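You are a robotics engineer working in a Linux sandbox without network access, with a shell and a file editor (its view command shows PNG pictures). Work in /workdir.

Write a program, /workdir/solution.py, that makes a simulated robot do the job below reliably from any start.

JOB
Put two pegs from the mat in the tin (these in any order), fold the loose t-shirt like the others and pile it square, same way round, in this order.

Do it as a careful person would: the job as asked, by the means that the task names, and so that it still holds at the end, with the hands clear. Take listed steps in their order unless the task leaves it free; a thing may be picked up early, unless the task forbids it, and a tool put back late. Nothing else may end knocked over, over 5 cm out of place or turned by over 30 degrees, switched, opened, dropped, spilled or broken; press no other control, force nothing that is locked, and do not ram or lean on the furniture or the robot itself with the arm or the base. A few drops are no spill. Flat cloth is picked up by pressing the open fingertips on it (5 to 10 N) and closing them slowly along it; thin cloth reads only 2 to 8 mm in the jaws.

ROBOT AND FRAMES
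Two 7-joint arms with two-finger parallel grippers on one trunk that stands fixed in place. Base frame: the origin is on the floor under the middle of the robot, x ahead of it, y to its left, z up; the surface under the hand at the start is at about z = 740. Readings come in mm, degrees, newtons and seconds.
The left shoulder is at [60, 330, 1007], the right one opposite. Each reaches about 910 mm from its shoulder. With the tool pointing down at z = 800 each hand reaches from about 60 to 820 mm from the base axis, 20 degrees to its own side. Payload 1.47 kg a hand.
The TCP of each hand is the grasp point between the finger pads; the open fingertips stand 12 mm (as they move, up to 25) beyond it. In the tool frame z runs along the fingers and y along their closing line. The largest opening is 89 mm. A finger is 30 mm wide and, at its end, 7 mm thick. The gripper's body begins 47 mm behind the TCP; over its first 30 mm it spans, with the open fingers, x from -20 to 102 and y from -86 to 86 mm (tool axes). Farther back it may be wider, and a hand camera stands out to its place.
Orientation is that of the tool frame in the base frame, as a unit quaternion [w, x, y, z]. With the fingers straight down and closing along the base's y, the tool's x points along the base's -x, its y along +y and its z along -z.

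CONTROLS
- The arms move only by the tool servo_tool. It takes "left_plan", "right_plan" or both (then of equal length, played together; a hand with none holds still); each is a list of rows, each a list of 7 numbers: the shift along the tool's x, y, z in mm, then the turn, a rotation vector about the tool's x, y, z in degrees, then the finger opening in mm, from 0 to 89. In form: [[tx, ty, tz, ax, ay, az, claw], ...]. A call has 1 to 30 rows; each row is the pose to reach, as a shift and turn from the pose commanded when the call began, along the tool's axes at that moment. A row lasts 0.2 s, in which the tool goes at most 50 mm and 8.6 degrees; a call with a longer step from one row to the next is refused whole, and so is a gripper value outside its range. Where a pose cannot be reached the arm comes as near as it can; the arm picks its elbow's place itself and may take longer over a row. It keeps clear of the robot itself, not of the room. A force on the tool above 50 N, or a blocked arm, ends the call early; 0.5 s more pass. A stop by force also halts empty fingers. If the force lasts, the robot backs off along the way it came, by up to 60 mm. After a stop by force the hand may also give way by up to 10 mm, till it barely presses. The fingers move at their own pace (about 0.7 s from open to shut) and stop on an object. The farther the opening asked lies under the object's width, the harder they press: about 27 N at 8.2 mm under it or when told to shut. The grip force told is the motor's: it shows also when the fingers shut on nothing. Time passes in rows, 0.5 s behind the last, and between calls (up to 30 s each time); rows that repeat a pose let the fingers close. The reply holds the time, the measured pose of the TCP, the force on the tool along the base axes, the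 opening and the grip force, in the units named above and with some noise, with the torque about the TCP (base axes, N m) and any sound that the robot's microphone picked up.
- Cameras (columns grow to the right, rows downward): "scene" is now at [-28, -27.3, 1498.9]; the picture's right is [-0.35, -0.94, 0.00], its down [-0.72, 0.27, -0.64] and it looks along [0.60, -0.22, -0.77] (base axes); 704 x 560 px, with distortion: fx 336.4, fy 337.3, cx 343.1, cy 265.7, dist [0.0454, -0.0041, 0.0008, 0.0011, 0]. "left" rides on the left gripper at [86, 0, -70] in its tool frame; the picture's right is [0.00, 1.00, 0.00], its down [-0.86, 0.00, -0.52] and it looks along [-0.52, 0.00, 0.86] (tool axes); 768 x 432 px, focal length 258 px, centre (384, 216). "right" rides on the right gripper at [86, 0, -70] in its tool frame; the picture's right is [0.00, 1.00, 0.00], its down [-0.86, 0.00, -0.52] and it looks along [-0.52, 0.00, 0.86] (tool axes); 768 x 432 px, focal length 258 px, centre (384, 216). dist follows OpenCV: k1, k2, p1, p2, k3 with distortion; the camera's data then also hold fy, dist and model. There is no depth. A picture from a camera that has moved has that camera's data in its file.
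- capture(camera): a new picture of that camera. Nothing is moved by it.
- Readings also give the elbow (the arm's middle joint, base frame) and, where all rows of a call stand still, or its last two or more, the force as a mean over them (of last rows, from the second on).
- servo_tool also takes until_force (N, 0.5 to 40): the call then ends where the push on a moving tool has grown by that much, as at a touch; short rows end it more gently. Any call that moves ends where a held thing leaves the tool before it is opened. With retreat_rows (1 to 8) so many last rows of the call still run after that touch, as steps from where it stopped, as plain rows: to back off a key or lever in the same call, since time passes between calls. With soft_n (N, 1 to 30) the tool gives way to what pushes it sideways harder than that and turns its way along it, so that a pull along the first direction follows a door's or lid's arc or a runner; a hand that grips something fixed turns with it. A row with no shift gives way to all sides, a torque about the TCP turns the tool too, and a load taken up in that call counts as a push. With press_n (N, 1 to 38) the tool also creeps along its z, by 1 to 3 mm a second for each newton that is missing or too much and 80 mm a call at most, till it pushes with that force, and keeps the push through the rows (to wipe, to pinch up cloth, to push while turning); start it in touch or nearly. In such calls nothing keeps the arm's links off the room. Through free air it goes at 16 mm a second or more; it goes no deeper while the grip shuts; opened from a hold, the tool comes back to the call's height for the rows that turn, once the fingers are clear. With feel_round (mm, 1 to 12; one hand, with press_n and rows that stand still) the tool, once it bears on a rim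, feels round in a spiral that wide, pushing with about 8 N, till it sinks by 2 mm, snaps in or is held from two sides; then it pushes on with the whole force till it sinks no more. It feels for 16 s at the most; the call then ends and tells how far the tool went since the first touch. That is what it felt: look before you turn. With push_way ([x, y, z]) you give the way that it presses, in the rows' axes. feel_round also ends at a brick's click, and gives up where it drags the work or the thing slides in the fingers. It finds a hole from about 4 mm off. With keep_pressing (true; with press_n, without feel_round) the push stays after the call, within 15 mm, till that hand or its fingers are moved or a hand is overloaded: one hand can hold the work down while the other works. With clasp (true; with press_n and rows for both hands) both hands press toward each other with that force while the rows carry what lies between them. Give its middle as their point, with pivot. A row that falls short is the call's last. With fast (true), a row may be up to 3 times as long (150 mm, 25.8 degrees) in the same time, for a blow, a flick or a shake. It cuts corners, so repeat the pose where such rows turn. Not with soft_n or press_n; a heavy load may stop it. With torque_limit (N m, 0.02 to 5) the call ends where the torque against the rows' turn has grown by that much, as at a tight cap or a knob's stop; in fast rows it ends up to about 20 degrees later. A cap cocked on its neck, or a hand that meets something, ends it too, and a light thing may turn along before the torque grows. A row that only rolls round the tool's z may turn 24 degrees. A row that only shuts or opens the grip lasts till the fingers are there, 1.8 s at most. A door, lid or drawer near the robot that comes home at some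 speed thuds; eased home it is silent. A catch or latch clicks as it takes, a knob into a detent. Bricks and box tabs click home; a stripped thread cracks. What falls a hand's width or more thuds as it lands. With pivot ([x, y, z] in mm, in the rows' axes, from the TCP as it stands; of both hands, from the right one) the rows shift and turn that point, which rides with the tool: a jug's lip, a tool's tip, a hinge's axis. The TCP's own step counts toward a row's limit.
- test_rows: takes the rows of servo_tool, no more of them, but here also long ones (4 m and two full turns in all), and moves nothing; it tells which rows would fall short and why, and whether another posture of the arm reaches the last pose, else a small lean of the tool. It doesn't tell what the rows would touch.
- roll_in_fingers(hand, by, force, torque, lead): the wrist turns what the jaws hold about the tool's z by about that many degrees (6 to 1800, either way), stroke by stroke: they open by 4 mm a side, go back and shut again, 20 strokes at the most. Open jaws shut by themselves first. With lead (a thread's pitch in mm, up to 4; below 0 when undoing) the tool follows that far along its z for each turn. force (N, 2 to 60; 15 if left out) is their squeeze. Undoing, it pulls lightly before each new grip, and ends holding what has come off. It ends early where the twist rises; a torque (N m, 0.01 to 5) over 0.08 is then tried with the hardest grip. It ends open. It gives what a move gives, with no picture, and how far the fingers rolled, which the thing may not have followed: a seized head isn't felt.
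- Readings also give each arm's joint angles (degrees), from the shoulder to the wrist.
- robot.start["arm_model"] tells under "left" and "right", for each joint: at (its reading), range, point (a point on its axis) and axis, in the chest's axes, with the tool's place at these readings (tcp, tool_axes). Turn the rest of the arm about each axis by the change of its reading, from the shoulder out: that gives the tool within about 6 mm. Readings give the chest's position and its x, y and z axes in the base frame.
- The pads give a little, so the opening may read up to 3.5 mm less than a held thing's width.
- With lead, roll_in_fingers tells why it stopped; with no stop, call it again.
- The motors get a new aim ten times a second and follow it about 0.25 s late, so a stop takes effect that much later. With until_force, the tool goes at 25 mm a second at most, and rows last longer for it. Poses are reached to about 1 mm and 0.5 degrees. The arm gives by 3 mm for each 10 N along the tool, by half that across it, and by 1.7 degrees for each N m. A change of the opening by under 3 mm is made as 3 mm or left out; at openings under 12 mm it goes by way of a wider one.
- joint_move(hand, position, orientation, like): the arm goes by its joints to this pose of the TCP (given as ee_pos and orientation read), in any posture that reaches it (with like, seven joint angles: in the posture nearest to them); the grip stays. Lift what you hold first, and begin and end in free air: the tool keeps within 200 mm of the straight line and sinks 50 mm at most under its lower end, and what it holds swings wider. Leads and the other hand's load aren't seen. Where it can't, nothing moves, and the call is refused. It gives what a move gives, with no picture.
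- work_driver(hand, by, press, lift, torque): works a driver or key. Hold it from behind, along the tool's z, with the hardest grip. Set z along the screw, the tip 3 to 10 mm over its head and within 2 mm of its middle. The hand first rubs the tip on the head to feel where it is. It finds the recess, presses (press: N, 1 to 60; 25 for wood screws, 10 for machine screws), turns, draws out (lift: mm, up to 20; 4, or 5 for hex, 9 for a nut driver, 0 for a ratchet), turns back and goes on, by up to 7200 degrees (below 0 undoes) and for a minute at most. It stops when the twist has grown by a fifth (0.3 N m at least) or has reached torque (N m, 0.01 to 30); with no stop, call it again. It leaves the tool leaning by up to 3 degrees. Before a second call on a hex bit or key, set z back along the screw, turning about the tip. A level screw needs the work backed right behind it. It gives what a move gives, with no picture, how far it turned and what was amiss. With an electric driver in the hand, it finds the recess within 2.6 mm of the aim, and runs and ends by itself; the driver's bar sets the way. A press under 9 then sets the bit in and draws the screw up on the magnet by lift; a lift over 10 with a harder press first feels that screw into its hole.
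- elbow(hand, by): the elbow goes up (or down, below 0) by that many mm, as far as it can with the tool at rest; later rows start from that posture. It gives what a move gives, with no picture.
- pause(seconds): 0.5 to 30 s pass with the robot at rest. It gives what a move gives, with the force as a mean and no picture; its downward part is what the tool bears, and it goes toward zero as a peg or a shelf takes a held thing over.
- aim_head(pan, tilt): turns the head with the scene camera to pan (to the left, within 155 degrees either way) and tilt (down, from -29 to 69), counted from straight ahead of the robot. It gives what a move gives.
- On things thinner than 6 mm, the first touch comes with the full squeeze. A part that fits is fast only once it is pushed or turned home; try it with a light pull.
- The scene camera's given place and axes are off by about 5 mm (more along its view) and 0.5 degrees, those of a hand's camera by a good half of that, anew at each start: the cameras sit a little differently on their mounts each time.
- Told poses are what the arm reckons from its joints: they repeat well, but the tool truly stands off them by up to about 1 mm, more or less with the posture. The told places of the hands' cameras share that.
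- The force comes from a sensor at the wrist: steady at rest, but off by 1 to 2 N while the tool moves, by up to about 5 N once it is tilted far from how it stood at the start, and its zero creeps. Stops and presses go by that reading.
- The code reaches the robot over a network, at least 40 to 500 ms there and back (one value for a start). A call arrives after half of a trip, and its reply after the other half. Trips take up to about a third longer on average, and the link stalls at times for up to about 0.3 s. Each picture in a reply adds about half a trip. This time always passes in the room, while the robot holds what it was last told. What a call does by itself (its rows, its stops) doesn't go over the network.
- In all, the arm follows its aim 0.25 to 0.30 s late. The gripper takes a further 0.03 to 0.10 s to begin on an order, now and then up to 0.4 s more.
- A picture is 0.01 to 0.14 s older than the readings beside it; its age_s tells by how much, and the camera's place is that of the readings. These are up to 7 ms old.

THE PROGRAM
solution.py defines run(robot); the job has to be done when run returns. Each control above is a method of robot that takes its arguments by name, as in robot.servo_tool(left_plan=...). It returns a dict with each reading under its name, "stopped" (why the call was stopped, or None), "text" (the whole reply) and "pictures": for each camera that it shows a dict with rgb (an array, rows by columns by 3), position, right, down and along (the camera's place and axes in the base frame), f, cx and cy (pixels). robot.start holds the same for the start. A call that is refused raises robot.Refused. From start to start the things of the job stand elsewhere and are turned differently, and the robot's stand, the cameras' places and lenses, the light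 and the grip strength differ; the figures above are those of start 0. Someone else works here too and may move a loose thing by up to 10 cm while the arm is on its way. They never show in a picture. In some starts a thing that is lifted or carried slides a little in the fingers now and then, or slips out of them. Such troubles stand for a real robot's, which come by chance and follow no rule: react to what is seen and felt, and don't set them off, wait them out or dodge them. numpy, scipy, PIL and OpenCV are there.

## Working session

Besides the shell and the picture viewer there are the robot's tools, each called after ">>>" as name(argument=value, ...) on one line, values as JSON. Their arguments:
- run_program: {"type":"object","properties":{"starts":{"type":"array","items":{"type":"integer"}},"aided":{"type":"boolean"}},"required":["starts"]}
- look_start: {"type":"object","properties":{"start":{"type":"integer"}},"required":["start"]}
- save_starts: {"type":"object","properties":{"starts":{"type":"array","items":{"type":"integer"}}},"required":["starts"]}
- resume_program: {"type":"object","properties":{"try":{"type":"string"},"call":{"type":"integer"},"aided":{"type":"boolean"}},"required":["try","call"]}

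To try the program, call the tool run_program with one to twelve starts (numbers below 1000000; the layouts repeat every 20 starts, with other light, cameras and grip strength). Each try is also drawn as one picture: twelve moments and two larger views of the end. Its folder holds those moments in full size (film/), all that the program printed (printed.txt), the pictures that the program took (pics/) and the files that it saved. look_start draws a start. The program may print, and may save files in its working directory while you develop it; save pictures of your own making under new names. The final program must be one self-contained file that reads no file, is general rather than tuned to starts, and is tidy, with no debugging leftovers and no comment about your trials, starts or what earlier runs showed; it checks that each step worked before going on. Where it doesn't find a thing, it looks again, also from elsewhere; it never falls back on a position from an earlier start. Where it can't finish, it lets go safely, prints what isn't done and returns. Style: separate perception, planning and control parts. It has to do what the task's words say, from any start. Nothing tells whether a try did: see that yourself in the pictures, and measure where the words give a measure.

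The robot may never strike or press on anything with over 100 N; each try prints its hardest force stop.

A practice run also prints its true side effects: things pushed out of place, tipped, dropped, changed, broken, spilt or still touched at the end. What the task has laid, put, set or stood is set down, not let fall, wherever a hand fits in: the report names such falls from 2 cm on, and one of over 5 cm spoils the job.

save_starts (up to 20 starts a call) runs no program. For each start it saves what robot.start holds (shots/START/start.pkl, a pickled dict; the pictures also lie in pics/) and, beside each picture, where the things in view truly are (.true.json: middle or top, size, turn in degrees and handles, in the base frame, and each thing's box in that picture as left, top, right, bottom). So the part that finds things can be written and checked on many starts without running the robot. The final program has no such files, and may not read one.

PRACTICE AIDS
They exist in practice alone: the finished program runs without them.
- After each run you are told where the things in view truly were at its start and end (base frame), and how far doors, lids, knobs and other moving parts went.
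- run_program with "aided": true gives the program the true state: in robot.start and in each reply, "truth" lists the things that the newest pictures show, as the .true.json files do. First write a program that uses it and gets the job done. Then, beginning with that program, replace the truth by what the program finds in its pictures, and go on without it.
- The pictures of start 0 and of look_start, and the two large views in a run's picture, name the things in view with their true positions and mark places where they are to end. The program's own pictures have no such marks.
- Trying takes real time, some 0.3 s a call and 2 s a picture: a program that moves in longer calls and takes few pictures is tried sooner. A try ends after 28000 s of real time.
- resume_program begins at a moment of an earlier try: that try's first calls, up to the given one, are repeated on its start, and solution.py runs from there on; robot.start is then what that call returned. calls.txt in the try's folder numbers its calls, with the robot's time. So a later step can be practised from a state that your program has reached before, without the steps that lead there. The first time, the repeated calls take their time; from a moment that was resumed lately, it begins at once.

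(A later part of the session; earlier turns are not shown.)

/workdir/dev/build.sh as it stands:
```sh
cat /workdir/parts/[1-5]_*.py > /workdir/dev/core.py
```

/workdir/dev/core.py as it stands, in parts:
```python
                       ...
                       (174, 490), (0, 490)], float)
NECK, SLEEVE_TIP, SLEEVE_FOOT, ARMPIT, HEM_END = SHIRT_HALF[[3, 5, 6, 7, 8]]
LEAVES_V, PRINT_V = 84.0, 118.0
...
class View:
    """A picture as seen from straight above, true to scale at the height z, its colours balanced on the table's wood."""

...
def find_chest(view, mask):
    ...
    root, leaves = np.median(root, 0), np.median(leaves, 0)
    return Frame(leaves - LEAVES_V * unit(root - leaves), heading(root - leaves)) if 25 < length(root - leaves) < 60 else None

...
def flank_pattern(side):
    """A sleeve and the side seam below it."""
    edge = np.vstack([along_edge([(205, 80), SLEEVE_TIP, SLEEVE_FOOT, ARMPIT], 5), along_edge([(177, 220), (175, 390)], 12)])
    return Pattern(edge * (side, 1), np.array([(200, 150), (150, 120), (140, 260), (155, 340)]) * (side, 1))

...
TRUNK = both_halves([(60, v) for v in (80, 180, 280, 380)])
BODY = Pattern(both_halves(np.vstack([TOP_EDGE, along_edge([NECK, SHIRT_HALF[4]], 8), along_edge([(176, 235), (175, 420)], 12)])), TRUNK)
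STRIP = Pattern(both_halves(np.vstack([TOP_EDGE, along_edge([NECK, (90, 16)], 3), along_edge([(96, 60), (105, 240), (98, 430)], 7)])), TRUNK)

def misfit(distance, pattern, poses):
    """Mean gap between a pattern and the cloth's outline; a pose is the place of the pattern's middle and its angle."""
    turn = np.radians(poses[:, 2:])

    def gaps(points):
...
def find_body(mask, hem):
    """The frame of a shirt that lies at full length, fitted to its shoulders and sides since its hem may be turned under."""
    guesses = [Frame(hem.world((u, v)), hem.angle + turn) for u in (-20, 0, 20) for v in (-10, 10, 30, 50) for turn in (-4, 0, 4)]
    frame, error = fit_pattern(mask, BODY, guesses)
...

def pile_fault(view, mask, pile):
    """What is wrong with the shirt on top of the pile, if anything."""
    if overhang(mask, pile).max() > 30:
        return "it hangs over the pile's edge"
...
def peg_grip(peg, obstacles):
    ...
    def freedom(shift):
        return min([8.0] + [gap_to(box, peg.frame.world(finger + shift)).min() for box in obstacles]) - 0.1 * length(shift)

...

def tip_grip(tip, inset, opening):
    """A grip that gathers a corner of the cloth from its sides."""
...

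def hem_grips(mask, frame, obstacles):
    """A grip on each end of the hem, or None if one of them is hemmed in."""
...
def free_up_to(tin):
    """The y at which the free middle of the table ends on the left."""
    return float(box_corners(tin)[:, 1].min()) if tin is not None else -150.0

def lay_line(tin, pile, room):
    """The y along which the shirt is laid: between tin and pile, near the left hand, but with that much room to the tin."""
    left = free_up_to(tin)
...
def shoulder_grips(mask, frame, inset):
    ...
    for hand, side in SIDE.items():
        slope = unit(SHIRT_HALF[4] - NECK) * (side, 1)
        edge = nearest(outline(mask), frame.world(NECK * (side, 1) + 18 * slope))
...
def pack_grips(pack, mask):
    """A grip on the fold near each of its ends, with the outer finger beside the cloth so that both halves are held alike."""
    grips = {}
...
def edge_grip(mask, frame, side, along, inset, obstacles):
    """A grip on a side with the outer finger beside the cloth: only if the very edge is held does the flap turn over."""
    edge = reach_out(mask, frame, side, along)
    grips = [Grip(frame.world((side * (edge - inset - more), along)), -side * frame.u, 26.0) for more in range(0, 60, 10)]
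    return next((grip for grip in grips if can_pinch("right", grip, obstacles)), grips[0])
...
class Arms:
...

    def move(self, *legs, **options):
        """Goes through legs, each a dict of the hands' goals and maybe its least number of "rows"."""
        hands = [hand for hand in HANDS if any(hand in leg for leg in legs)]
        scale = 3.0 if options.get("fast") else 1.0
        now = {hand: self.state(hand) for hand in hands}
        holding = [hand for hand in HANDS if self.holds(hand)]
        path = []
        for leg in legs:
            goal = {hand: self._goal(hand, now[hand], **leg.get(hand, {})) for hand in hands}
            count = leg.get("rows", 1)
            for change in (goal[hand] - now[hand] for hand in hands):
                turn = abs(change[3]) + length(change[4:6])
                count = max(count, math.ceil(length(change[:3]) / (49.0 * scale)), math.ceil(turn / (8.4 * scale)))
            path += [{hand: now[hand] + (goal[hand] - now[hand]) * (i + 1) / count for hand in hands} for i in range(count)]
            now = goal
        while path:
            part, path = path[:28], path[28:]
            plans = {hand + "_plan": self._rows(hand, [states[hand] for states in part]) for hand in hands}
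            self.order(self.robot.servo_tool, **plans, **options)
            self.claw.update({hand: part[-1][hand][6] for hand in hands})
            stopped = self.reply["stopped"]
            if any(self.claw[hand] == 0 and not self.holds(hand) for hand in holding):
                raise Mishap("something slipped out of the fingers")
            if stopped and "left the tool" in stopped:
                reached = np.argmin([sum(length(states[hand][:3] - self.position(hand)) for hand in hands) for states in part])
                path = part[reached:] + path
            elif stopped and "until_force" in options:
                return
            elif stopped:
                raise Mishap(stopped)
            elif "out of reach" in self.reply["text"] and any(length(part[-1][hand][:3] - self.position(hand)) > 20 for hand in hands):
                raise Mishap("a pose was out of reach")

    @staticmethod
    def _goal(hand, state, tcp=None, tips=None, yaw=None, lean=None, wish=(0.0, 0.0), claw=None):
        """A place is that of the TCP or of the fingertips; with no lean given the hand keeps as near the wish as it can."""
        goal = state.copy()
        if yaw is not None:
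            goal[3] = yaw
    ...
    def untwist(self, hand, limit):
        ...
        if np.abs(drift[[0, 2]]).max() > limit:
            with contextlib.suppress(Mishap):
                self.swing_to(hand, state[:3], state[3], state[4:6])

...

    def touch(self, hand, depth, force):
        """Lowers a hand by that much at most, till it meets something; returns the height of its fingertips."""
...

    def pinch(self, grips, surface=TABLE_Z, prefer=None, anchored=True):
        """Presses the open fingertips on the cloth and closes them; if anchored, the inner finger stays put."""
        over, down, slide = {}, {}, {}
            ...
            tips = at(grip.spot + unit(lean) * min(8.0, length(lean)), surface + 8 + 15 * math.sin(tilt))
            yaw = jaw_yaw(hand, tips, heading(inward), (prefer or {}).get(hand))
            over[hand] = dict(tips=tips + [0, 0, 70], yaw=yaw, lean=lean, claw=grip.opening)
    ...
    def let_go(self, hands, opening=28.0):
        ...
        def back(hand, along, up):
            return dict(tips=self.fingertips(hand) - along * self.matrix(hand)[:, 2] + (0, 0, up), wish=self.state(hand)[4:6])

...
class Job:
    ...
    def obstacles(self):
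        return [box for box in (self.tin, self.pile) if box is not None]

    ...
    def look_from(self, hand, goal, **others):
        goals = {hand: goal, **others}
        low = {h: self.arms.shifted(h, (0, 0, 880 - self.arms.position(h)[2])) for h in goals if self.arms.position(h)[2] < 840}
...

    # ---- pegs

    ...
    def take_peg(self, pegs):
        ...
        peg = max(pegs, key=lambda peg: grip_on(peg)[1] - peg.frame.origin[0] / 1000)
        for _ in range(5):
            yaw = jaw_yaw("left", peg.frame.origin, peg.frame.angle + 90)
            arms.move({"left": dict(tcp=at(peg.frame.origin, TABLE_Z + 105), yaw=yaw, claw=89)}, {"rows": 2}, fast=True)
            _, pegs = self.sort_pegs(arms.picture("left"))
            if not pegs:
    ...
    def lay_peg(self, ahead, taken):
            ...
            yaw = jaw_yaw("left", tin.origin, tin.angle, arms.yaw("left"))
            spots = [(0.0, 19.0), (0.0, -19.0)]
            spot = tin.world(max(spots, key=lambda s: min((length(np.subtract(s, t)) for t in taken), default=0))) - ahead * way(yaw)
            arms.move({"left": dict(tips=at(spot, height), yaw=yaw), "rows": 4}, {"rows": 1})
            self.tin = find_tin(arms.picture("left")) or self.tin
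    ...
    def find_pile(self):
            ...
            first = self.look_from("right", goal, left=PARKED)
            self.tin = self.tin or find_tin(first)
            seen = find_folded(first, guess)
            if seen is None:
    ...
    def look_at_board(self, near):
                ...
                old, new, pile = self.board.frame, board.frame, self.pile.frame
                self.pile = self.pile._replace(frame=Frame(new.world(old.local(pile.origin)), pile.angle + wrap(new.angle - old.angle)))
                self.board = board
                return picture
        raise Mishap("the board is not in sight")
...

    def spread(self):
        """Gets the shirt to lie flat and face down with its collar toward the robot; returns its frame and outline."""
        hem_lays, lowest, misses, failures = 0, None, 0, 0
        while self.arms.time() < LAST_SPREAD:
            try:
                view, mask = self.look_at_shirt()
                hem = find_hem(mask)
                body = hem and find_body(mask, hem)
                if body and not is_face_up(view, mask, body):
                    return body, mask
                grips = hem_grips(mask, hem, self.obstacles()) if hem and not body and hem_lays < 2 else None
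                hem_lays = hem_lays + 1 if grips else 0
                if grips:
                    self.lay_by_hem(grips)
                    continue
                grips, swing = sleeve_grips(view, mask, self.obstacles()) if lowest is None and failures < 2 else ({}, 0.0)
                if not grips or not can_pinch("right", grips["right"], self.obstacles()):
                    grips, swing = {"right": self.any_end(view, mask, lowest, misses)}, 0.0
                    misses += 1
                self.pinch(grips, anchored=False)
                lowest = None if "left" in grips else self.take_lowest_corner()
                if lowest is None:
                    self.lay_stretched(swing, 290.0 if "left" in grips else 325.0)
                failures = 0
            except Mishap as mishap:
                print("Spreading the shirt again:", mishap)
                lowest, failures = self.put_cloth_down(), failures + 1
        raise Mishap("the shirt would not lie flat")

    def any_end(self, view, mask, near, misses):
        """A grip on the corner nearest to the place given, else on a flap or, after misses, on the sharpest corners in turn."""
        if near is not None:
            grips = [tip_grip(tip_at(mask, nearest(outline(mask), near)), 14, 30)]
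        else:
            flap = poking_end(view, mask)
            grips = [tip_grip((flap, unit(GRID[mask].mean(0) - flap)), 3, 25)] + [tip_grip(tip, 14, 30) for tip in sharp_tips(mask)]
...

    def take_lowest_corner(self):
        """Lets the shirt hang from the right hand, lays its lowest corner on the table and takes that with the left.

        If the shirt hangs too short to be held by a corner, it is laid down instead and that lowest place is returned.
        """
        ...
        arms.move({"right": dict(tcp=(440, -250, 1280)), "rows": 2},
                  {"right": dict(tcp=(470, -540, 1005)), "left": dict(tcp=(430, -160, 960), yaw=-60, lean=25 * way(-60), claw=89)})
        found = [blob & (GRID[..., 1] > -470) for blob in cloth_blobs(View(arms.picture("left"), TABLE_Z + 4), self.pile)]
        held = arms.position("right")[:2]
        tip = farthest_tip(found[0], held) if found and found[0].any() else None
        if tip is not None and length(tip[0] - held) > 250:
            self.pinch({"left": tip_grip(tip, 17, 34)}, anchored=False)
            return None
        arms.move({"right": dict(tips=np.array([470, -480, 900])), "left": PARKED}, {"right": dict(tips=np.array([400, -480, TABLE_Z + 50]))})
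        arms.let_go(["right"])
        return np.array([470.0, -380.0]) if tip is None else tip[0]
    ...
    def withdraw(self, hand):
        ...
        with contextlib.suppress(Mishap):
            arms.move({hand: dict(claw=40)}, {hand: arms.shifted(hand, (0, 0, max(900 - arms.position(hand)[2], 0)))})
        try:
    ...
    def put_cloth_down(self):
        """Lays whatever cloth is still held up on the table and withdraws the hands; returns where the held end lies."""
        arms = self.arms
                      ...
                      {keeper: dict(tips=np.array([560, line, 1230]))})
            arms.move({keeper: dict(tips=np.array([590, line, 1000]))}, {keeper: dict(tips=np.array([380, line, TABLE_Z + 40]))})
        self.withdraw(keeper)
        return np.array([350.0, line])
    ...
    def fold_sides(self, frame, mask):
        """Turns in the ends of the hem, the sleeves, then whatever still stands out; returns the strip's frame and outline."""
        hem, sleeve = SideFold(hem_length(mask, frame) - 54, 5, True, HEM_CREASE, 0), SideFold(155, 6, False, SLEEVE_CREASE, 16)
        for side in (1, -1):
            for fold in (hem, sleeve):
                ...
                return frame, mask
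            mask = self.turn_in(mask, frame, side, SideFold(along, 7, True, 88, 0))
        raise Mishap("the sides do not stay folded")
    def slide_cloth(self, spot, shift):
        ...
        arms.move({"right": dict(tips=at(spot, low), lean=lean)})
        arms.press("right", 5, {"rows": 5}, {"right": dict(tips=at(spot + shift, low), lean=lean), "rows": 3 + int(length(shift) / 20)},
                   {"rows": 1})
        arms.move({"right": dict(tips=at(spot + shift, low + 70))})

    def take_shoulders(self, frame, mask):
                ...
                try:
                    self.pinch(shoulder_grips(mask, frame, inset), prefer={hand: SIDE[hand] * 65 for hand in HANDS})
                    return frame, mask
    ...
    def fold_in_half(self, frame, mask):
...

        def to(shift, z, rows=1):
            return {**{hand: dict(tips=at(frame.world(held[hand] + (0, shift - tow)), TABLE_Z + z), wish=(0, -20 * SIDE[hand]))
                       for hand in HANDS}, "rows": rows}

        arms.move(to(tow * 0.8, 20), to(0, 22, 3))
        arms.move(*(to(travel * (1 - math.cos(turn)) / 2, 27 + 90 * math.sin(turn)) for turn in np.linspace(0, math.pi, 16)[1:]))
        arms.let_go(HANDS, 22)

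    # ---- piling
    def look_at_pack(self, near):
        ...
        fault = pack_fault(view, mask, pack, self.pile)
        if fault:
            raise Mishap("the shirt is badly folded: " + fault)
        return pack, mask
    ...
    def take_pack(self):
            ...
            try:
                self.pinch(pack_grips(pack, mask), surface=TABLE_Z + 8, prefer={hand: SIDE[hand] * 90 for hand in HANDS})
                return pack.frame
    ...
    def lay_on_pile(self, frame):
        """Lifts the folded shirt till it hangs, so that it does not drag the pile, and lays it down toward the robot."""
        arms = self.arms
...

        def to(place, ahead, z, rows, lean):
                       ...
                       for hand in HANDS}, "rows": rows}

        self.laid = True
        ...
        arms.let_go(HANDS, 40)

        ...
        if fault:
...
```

```bash
cd /workdir; . ./env.sh; cp dev/core.py tmp/core_027.py; cat > tmp/e.py <<'E'
import sys; sys.path.insert(0,'/workdir/dev')
from ed import sub, between
# ---- perception
sub('''    """A picture as seen from straight above, true to scale at the height z, its colours balanced on the table's wood."""''',
    '''    """A picture as seen from straight above, true to scale at the height z, with the wood setting its colours."""''')
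sub('''    return Frame(leaves - LEAVES_V * unit(root - leaves), heading(root - leaves)) if 25 < length(root - leaves) < 60 else None''',
'''    down = root - leaves
    return Frame(leaves - LEAVES_V * unit(down), heading(down)) if 25 < length(down) < 60 else None''')
sub('''    edge = np.vstack([along_edge([(205, 80), SLEEVE_TIP, SLEEVE_FOOT, ARMPIT], 5), along_edge([(177, 220), (175, 390)], 12)])''',
'''    edge = np.vstack([along_edge([(205, 80), SLEEVE_TIP, SLEEVE_FOOT, ARMPIT], 5),
                      along_edge([(177, 220), (175, 390)], 12)])''')
between('BODY = Pattern(','\n\n\ndef misfit','''BODY = Pattern(both_halves(np.vstack([TOP_EDGE, along_edge([NECK, SHOULDER_END], 8),
                                      along_edge([(176, 235), (175, 420)], 12)])), TRUNK)
STRIP = Pattern(both_halves(np.vstack([TOP_EDGE, along_edge([NECK, (90, 16)], 3),
                                       along_edge([(96, 60), (105, 240), (98, 430)], 7)])), TRUNK)''')
sub('NECK, SLEEVE_TIP, SLEEVE_FOOT, ARMPIT, HEM_END = SHIRT_HALF[[3, 5, 6, 7, 8]]','NECK, SHOULDER_END, SLEEVE_TIP, SLEEVE_FOOT, ARMPIT, HEM_END = SHIRT_HALF[3:9]')
sub('unit(SHIRT_HALF[4] - NECK)','unit(SHOULDER_END - NECK)')
sub('''    """The frame of a shirt that lies at full length, fitted to its shoulders and sides since its hem may be turned under."""
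    guesses = [Frame(hem.world((u, v)), hem.angle + turn) for u in (-20, 0, 20) for v in (-10, 10, 30, 50) for turn in (-4, 0, 4)]''',
'''    """The frame of a shirt at full length, fitted to its shoulders and sides since its hem may be turned under."""
    guesses = [Frame(hem.world((u, v)), hem.angle + turn)
               for u in (-20, 0, 20) for v in (-10, 10, 30, 50) for turn in (-4, 0, 4)]''')
sub('''def pile_fault(view, mask, pile):
    """What is wrong with the shirt on top of the pile, if anything."""
''','''def pile_fault(view, pile):
    """What is wrong with the shirt on top of the pile, if anything."""
    mask = min(cloth_blobs(view), key=lambda blob: length(GRID[blob].mean(0) - pile.frame.origin))
''')
sub('''pile_fault(view, min(cloth_blobs(view), key=lambda mask: length(GRID[mask].mean(0) - pile.frame.origin)), pile)''','pile_fault(view, pile)')
# ---- planning
sub('''        return min([8.0] + [gap_to(box, peg.frame.world(finger + shift)).min() for box in obstacles]) - 0.1 * length(shift)''',
'''        gaps = [gap_to(box, peg.frame.world(finger + shift)).min() for box in obstacles]
        return min([8.0] + gaps) - 0.1 * length(shift)''')
sub('''def tip_grip(tip, inset, opening):''','''def free_place(taken):
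    """The place for a peg, in the tin's frame, that lies farthest from the places taken."""
    places = np.array([(0.0, 19.0), (0.0, -19.0)])
    return max(places, key=lambda place: min((length(place - other) for other in taken), default=0))


def tip_grip(tip, inset, opening):''')
between('''            spots = [(0.0, 19.0), (0.0, -19.0)]''','''            arms.move({"left": dict(tips=at(spot, height), yaw=yaw)''','''            spot = tin.world(free_place(taken)) - ahead * way(yaw)
''')
sub('''    """The y along which the shirt is laid: between tin and pile, near the left hand, but with that much room to the tin."""''',
    '''    """The y along which the shirt is laid: between tin and pile, near the left hand, with that room to the tin."""''')
sub('''    """A grip on the fold near each of its ends, with the outer finger beside the cloth so that both halves are held alike."""''',
    '''    """A grip near each end of the fold, with the outer finger beside the cloth so that both halves are held alike."""''')
sub('''    """A grip on a side with the outer finger beside the cloth: only if the very edge is held does the flap turn over."""''',
    '''    """A grip on a side with the outer finger beside the cloth: a flap turns over only if its very edge is held."""''')
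sub('''    grips = [Grip(frame.world((side * (edge - inset - more), along)), -side * frame.u, 26.0) for more in range(0, 60, 10)]''',
'''    spots = [frame.world((side * (edge - inset - more), along)) for more in range(0, 60, 10)]
    grips = [Grip(spot, -side * frame.u, 26.0) for spot in spots]''')
sub('''    return float(box_corners(tin)[:, 1].min()) if tin is not None else -150.0''','''    return float(box_corners(tin)[:, 1].min())''')
between('''    def any_end(self''','''    def take_lowest_corner''','')
sub('''def hem_grips(mask''','''def end_grip(view, mask, near, turn, obstacles):
    """A grip on the corner nearest to the place given, else by turns on a flap and on the sharpest corners."""
    middle = GRID[mask].mean(0)
    if near is not None:
        grips = [tip_grip(tip_at(mask, nearest(outline(mask), near)), 14, 30)]
    else:
        flap = poking_end(view, mask)
        grips = [tip_grip((flap, unit(middle - flap)), 3, 25)] + [tip_grip(tip, 14, 30) for tip in sharp_tips(mask)]
    grips = [grip for grip in grips + [Grip(middle, way(90), 40)] if can_pinch("right", grip, obstacles)]
    if not grips:
        raise Mishap("no end of the shirt can be reached")
    return grips[0 if near is not None else turn % min(len(grips), 4)]


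def hem_grips(mask''')
# ---- control
between('''    def move(self, *legs''','''    @staticmethod''','''    def move(self, *legs, **options):
        """Goes through legs, each a dict of the hands' goals and maybe its least number of "rows"."""
        hands = [hand for hand in HANDS if any(hand in leg for leg in legs)]
        holding = [hand for hand in HANDS if self.holds(hand)]
        path = self._path(hands, legs, 3.0 if options.get("fast") else 1.0)
        while path:
            part, path = path[:28], path[28:]
            plans = {hand + "_plan": self._rows(hand, [states[hand] for states in part]) for hand in hands}
            self.order(self.robot.servo_tool, **plans, **options)
            self.claw.update({hand: part[-1][hand][6] for hand in hands})
            stopped = self.reply["stopped"]
            gaps = np.array([[length(states[hand][:3] - self.position(hand)) for hand in hands] for states in part])
            if any(self.claw[hand] == 0 and not self.holds(hand) for hand in holding):
                raise Mishap("something slipped out of the fingers")
            if stopped and "left the tool" in stopped:
                path = part[gaps.sum(1).argmin():] + path
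            elif stopped and "until_force" in options:
                return
            elif stopped:
                raise Mishap(stopped)
            elif "out of reach" in self.reply["text"] and gaps[-1].max() > 20:
                raise Mishap("a pose was out of reach")

    def _path(self, hands, legs, pace):
        """The hands' states row by row, in steps no longer than a row allows."""
        now, path = {hand: self.state(hand) for hand in hands}, []
        for leg in legs:
            goal = {hand: self._goal(hand, now[hand], **leg.get(hand, {})) for hand in hands}
            changes = {hand: goal[hand] - now[hand] for hand in hands}
            count = leg.get("rows", 1)
            for change in changes.values():
                turn = abs(change[3]) + length(change[4:6])
                count = max(count, math.ceil(length(change[:3]) / (49.0 * pace)), math.ceil(turn / (8.4 * pace)))
            path += [{hand: now[hand] + changes[hand] * (i + 1) / count for hand in hands} for i in range(count)]
            now = goal
        return path

''')
sub('''        """A place is that of the TCP or of the fingertips; with no lean given the hand keeps as near the wish as it can."""''',
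    '''        """A place is that of the TCP or of the fingertips; with no lean given the hand keeps near the wish."""''')
sub('''            return dict(tips=self.fingertips(hand) - along * self.matrix(hand)[:, 2] + (0, 0, up), wish=self.state(hand)[4:6])''',
'''            tips = self.fingertips(hand) - along * self.matrix(hand)[:, 2] + (0, 0, up)
            return dict(tips=tips, wish=self.state(hand)[4:6])''')
sub('''    def touch(self, hand''','''    def raised(self, hand, z):
        """The goal that brings a hand straight up to that height, if it is lower."""
        return self.shifted(hand, (0, 0, max(z - self.position(hand)[2], 0)))

    def touch(self, hand''')
# ---- job
between('''        goals = {hand: goal, **others}''','''    # ---- pegs''','''        """Takes a picture from the goal; hands that are low rise first."""
        arms, goals = self.arms, {hand: goal, **others}
        rise = {h: arms.raised(h, 880) for h in goals if arms.position(h)[2] < 840}
        arms.move(*([rise] if rise else []), goals, {"rows": 2}, fast=True)
        for h in goals:
            arms.untwist(h, 18)
        return arms.picture(hand)

''')
sub("{hand: arms.shifted(hand, (0, 0, max(900 - arms.position(hand)[2], 0)))}","{hand: arms.raised(hand, 900)}")
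sub('''                self.pile = self.pile._replace(frame=Frame(new.world(old.local(pile.origin)), pile.angle + wrap(new.angle - old.angle)))
                self.board = board
''','''                moved = Frame(new.world(old.local(pile.origin)), pile.angle + wrap(new.angle - old.angle))
                self.board, self.pile = board, self.pile._replace(frame=moved)
''')
between('''    def spread(self):''','''    def take_lowest_corner''','''    def spread(self):
        """Gets the shirt to lie flat and face down with its collar toward the robot; returns its frame and outline.

        A heap is laid out by two corners, that by its sleeves, and that by its hem.
        """
        hem_lays, lowest, guesses, failures = 0, None, 0, 0
        while self.arms.time() < LAST_SPREAD and failures < 8:
            try:
                view, mask = self.look_at_shirt()
                hem = find_hem(mask)
                body = hem and find_body(mask, hem)
                if body and not is_face_up(view, mask, body):
                    return body, mask
                grips = hem_grips(mask, hem, self.obstacles()) if hem and not body and hem_lays < 2 else None
                hem_lays = hem_lays + 1 if grips else 0
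                if grips:
                    self.lay_by_hem(grips)
                    continue
                grips, swing = {}, 0.0
                if lowest is None and failures < 2:
                    grips, swing = sleeve_grips(view, mask, self.obstacles())
                if not grips or not can_pinch("right", grips["right"], self.obstacles()):
                    grips, swing = {"right": end_grip(view, mask, lowest, guesses, self.obstacles())}, 0.0
                    guesses += 1
                self.pinch(grips, anchored=False)
                lowest = None if "left" in grips else self.take_lowest_corner()
                if lowest is None:
                    self.lay_stretched(swing, 290.0 if "left" in grips else 325.0)
                failures = 0
            except Mishap as mishap:
                print("Spreading the shirt again:", mishap)
                lowest, failures = self.put_cloth_down(), failures + 1
        raise Mishap("the shirt would not lie flat")

''')
sub('''        If the shirt hangs too short to be held by a corner, it is laid down instead and that lowest place is returned.''',
    '''        If it hangs too short to be held by a corner, it is laid down instead and that lowest place is returned.''')
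sub('''                  {"right": dict(tcp=(470, -540, 1005)), "left": dict(tcp=(430, -160, 960), yaw=-60, lean=25 * way(-60), claw=89)})
        found = [blob & (GRID[..., 1] > -470) for blob in cloth_blobs(View(arms.picture("left"), TABLE_Z + 4), self.pile)]
''','''                  {"right": dict(tcp=(470, -540, 1005)),
                   "left": dict(tcp=(430, -160, 960), yaw=-60, lean=25 * way(-60), claw=89)})
        view = View(arms.picture("left"), TABLE_Z + 4)
        found = [blob & (GRID[..., 1] > -470) for blob in cloth_blobs(view, self.pile)]
''')
sub('''"left": PARKED}, {"right": dict(tips=np.array([400, -480, TABLE_Z + 50]))})''','''"left": PARKED},
                  {"right": dict(tips=np.array([400, -480, TABLE_Z + 50]))})''')
sub('''        """Lays whatever cloth is still held up on the table and withdraws the hands; returns where the held end lies."""''',
    '''        """Lays down any cloth that is still held up and withdraws the hands; returns where the held end lies."""''')
sub('''            arms.move({keeper: dict(tips=np.array([590, line, 1000]))}, {keeper: dict(tips=np.array([380, line, TABLE_Z + 40]))})''',
'''            arms.move({keeper: dict(tips=np.array([590, line, 1000]))},
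                      {keeper: dict(tips=np.array([380, line, TABLE_Z + 40]))})''')
sub('''        """Turns in the ends of the hem, the sleeves, then whatever still stands out; returns the strip's frame and outline."""
        hem, sleeve = SideFold(hem_length(mask, frame) - 54, 5, True, HEM_CREASE, 0), SideFold(155, 6, False, SLEEVE_CREASE, 16)
''','''        """Turns in the hem's ends, the sleeves and whatever still stands out; returns the strip's frame and outline."""
        hem = SideFold(along=hem_length(mask, frame) - 54, inset=5, anchored=True, crease=HEM_CREASE, tug=0)
        sleeve = SideFold(along=155, inset=6, anchored=False, crease=SLEEVE_CREASE, tug=16)
''')
sub('''SideFold(along, 7, True, 88, 0)''','''SideFold(along, inset=7, anchored=True, crease=88, tug=0)''')
between('''        arms.press("right", 5,''','''        arms.move({"right": dict(tips=at(spot + shift, low + 70))})''','''        slide = {"right": dict(tips=at(spot + shift, low), lean=lean), "rows": 3 + int(length(shift) / 20)}
        arms.press("right", 5, {"rows": 5}, slide, {"rows": 1})
''')
between('''        def to(shift, z, rows=1):''','''        arms.let_go(HANDS, 22)''','''        def to(shift, z, rows=1):
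            places = {hand: at(frame.world(held[hand] + (0, shift - tow)), TABLE_Z + z) for hand in HANDS}
            return dict(rows=rows, **{hand: dict(tips=places[hand], wish=(0, -20 * SIDE[hand])) for hand in HANDS})

        arms.move(to(tow * 0.8, 20), to(0, 22, 3))
        arc = np.linspace(0, math.pi, 16)[1:]
        arms.move(*(to(travel * (1 - math.cos(turn)) / 2, 27 + 90 * math.sin(turn)) for turn in arc))
''')
sub('''self.pinch(pack_grips(pack, mask), surface=TABLE_Z + 8, prefer={hand: SIDE[hand] * 90 for hand in HANDS})''','''self.pinch(pack_grips(pack, mask), surface=TABLE_Z + 8, splay=90)''')
sub('''prefer={hand: SIDE[hand] * 65 for hand in HANDS})''','''splay=65)''')
sub('''    def pinch(self, grips, surface=TABLE_Z, prefer=None, anchored=True):
        """Presses the open fingertips on the cloth and closes them; if anchored, the inner finger stays put."""''',
'''    def pinch(self, grips, surface=TABLE_Z, splay=None, anchored=True):
        """Presses the open fingertips on the cloth and closes them; if anchored, the inner finger stays put.

        With `splay` the hands are turned outward by about that much, so that they can work close together.
        """''')
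sub('''(prefer or {}).get(hand))''','''splay and SIDE[hand] * splay)''')
sub('''        """Lifts the folded shirt till it hangs, so that it does not drag the pile, and lays it down toward the robot."""''',
    '''        """Lifts the folded shirt till it hangs, so as not to drag the pile, and lays it down toward the robot."""''')
between('''        def to(place, ahead, z, rows, lean):''','''        arms.let_go(HANDS, 40)''','''        def to(place, ahead, z, rows, lean):
            return dict(rows=rows, **{hand: dict(tips=at(place.world(held[hand] + (SIDE[hand], ahead)), z),
                                                 wish=lean * inward[hand], yaw=yaws[hand]) for hand in HANDS})

        self.laid = True
        arms.move(to(frame, 0, TABLE_Z + 50, 2, 10), to(frame, -40, top + LIFT, 7, 20),
                  to(pile, LIFT - 10, top + LIFT, 5, 20))
        arms.move(to(pile, 62, top + 85, 6, 25), to(pile, 22, top + 45, 3, 30), to(pile, 0, top + 16, 3, 30),
                  {"rows": 1})
''')
sub('''                with contextlib.suppress(Mishap):
                    arms.move({hand: dict(tips=at(arms.fingertips(hand), min(arms.fingertips(hand)[2], self.pile.top + 35)))})''',
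'''                tips = arms.fingertips(hand)
                with contextlib.suppress(Mishap):
                    arms.move({hand: dict(tips=at(tips, min(tips[2], self.pile.top + 35)))})''')
sub('''        while self.home is None and self.arms.time() < LAST_START:
            try:''','''        for _ in range(5):
            if self.home is not None or self.arms.time() > LAST_START:
                break
            try:''')
between('''        self.get_ready()
        self.put_pegs()''','''        if fault:
            undone''','''        self.get_ready()
        if not self.put_pegs():
            return ["the pegs are not both in the tin", "the shirt is not begun"]
        fault = self.fold_and_pile() if self.find_pile() else "the pile was not found"
        undone = [] if self.put_pegs() else ["the pegs are not both in the tin"]
''')
sub('''            self.tin = self.tin or find_tin(first)
''','')
sub('''        return [box for box in (self.tin, self.pile) if box is not None]''','''        return [self.tin, self.pile]''')
E
python3 tmp/e.py; sh dev/build.sh; awk 'length>120{print FILENAME":"FNR": "$0}' parts/*.py; sed -n '/^class Job/,/# ---- pile and board/p' dev/core.py | head -70; tail -45 dev/core.py
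```

```text
class Job:
    def __init__(self, robot):
        self.arms = Arms(robot)
        self.tin = None
        self.pile = None
        self.board = None
        self.home = None
        self.laid = False

    def obstacles(self):
        return [self.tin, self.pile]

    def pinch(self, grips, **options):
        for hand, grip in grips.items():
            if not can_pinch(hand, grip, self.obstacles()):
                raise Mishap("the %s hand cannot get at the cloth" % hand)
        self.arms.pinch(grips, **options)

    def get_ready(self):
        self.arms.swing_to("left", PARKED["tcp"], PARKED["yaw"], PARKED["lean"])
        self.arms.swing_to("right", OVERVIEW["tcp"], OVERVIEW["yaw"], OVERVIEW["lean"])

    def look_from(self, hand, goal, **others):
        """Takes a picture from the goal; hands that are low rise first."""
        arms, goals = self.arms, {hand: goal, **others}
        rise = {h: arms.raised(h, 880) for h in goals if arms.position(h)[2] < 840}
        arms.move(*([rise] if rise else []), goals, {"rows": 2}, fast=True)
        for h in goals:
            arms.untwist(h, 18)
        return arms.picture(hand)

    # ---- pegs

    def sort_pegs(self, picture):
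        """The pegs in the tin and those outside it."""
        inside, outside = [], []
        for peg in find_pegs(picture) if self.tin else []:
            (inside if np.abs(self.tin.frame.local(peg.frame.origin)).max() < 55 else outside).append(peg)
        return inside, outside

    def put_pegs(self):
        stations = [((470, -30), 400), ((600, -150), 420), ((450, 100), 420), ((450, -200), 420)]
        station = 0
        for _ in range(14):
            try:
                picture = self.look_from("left", from_above(*stations[station % len(stations)]))
                self.tin = find_tin(picture) or self.tin
                inside, outside = self.sort_pegs(picture)
                if len(inside) >= 2:
                    return True
                if not outside:
                    station += 1
                    continue
                self.lay_peg(self.take_peg(outside), [self.tin.frame.local(peg.frame.origin) for peg in inside])
            except Mishap as mishap:
                print("Trying a peg again:", mishap)
                self.arms.move({"left": self.arms.shifted("left", (0, 0, 0), claw=40)},
                               {"left": self.arms.shifted("left", (0, 0, 60))})
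        return False

    def take_peg(self, pegs):
        """Takes the freest of the pegs, after a close look; returns the way from the fingers to its middle."""
        arms = self.arms

        def grip_on(peg):
            return peg_grip(peg, [self.tin] + [other for other in pegs if other is not peg])

        peg = max(pegs, key=lambda peg: grip_on(peg)[1] - peg.frame.origin[0] / 1000)
        for _ in range(5):
            yaw = jaw_yaw("left", peg.frame.origin, peg.frame.angle + 90)
        self.laid = False

    # ---- the whole job

    def fold_and_pile(self):
        """Goes at the shirt till it lies well on the pile; returns None then, else what went wrong last."""
        fault = "there was no time for it"
        for _ in range(5):
            if self.home is not None or self.arms.time() > LAST_START:
                break
            try:
                if self.laid:
                    self.clear_pile()
                self.fold_in_half(*self.fold_sides(*self.spread()))
                self.pile_up()
                self.check_pile()
                return None
            except Mishap as mishap:
                fault = str(mishap)
                print("The shirt has to be done again:", fault)
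                self.put_cloth_down()
        return fault

    def run(self):
        """Does the job; returns what is not done."""
        self.get_ready()
        if not self.put_pegs():
            return ["the pegs are not both in the tin", "the shirt is not begun"]
        fault = self.fold_and_pile() if self.find_pile() else "the pile was not found"
        undone = [] if self.put_pegs() else ["the pegs are not both in the tin"]
        if fault:
            undone.append("the shirt is not neatly on the pile, since " + fault)
        if self.home is not None:
            undone.append("the board with the pile is not back in its place")
        return undone


def run(robot):
    job = Job(robot)
    try:
        undone = job.run()
    except Mishap as mishap:
        undone = ["the job was broken off, since %s" % mishap]
        job.put_cloth_down()
    print("Not done: %s." % "; ".join(undone) if undone else "Done.")
```

```bash
cd /workdir; . ./env.sh; wc -l parts/* dev/core.py; cat dev/build.sh; cat solution.py
```

```text
   118 parts/1_geometry.py
   399 parts/2_perception.py
   247 parts/3_planning.py
   177 parts/4_control.py
   586 parts/5_job.py
  1527 dev/core.py
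  3054 total
cat /workdir/parts/[1-5]_*.py > /workdir/dev/core.py
import sys
def run(robot):
    sys.path[:0]=['/workdir/dev','/workdir/tmp']
    import spy,exp
    spy.main(robot,exp.exp,limit=5600)
```

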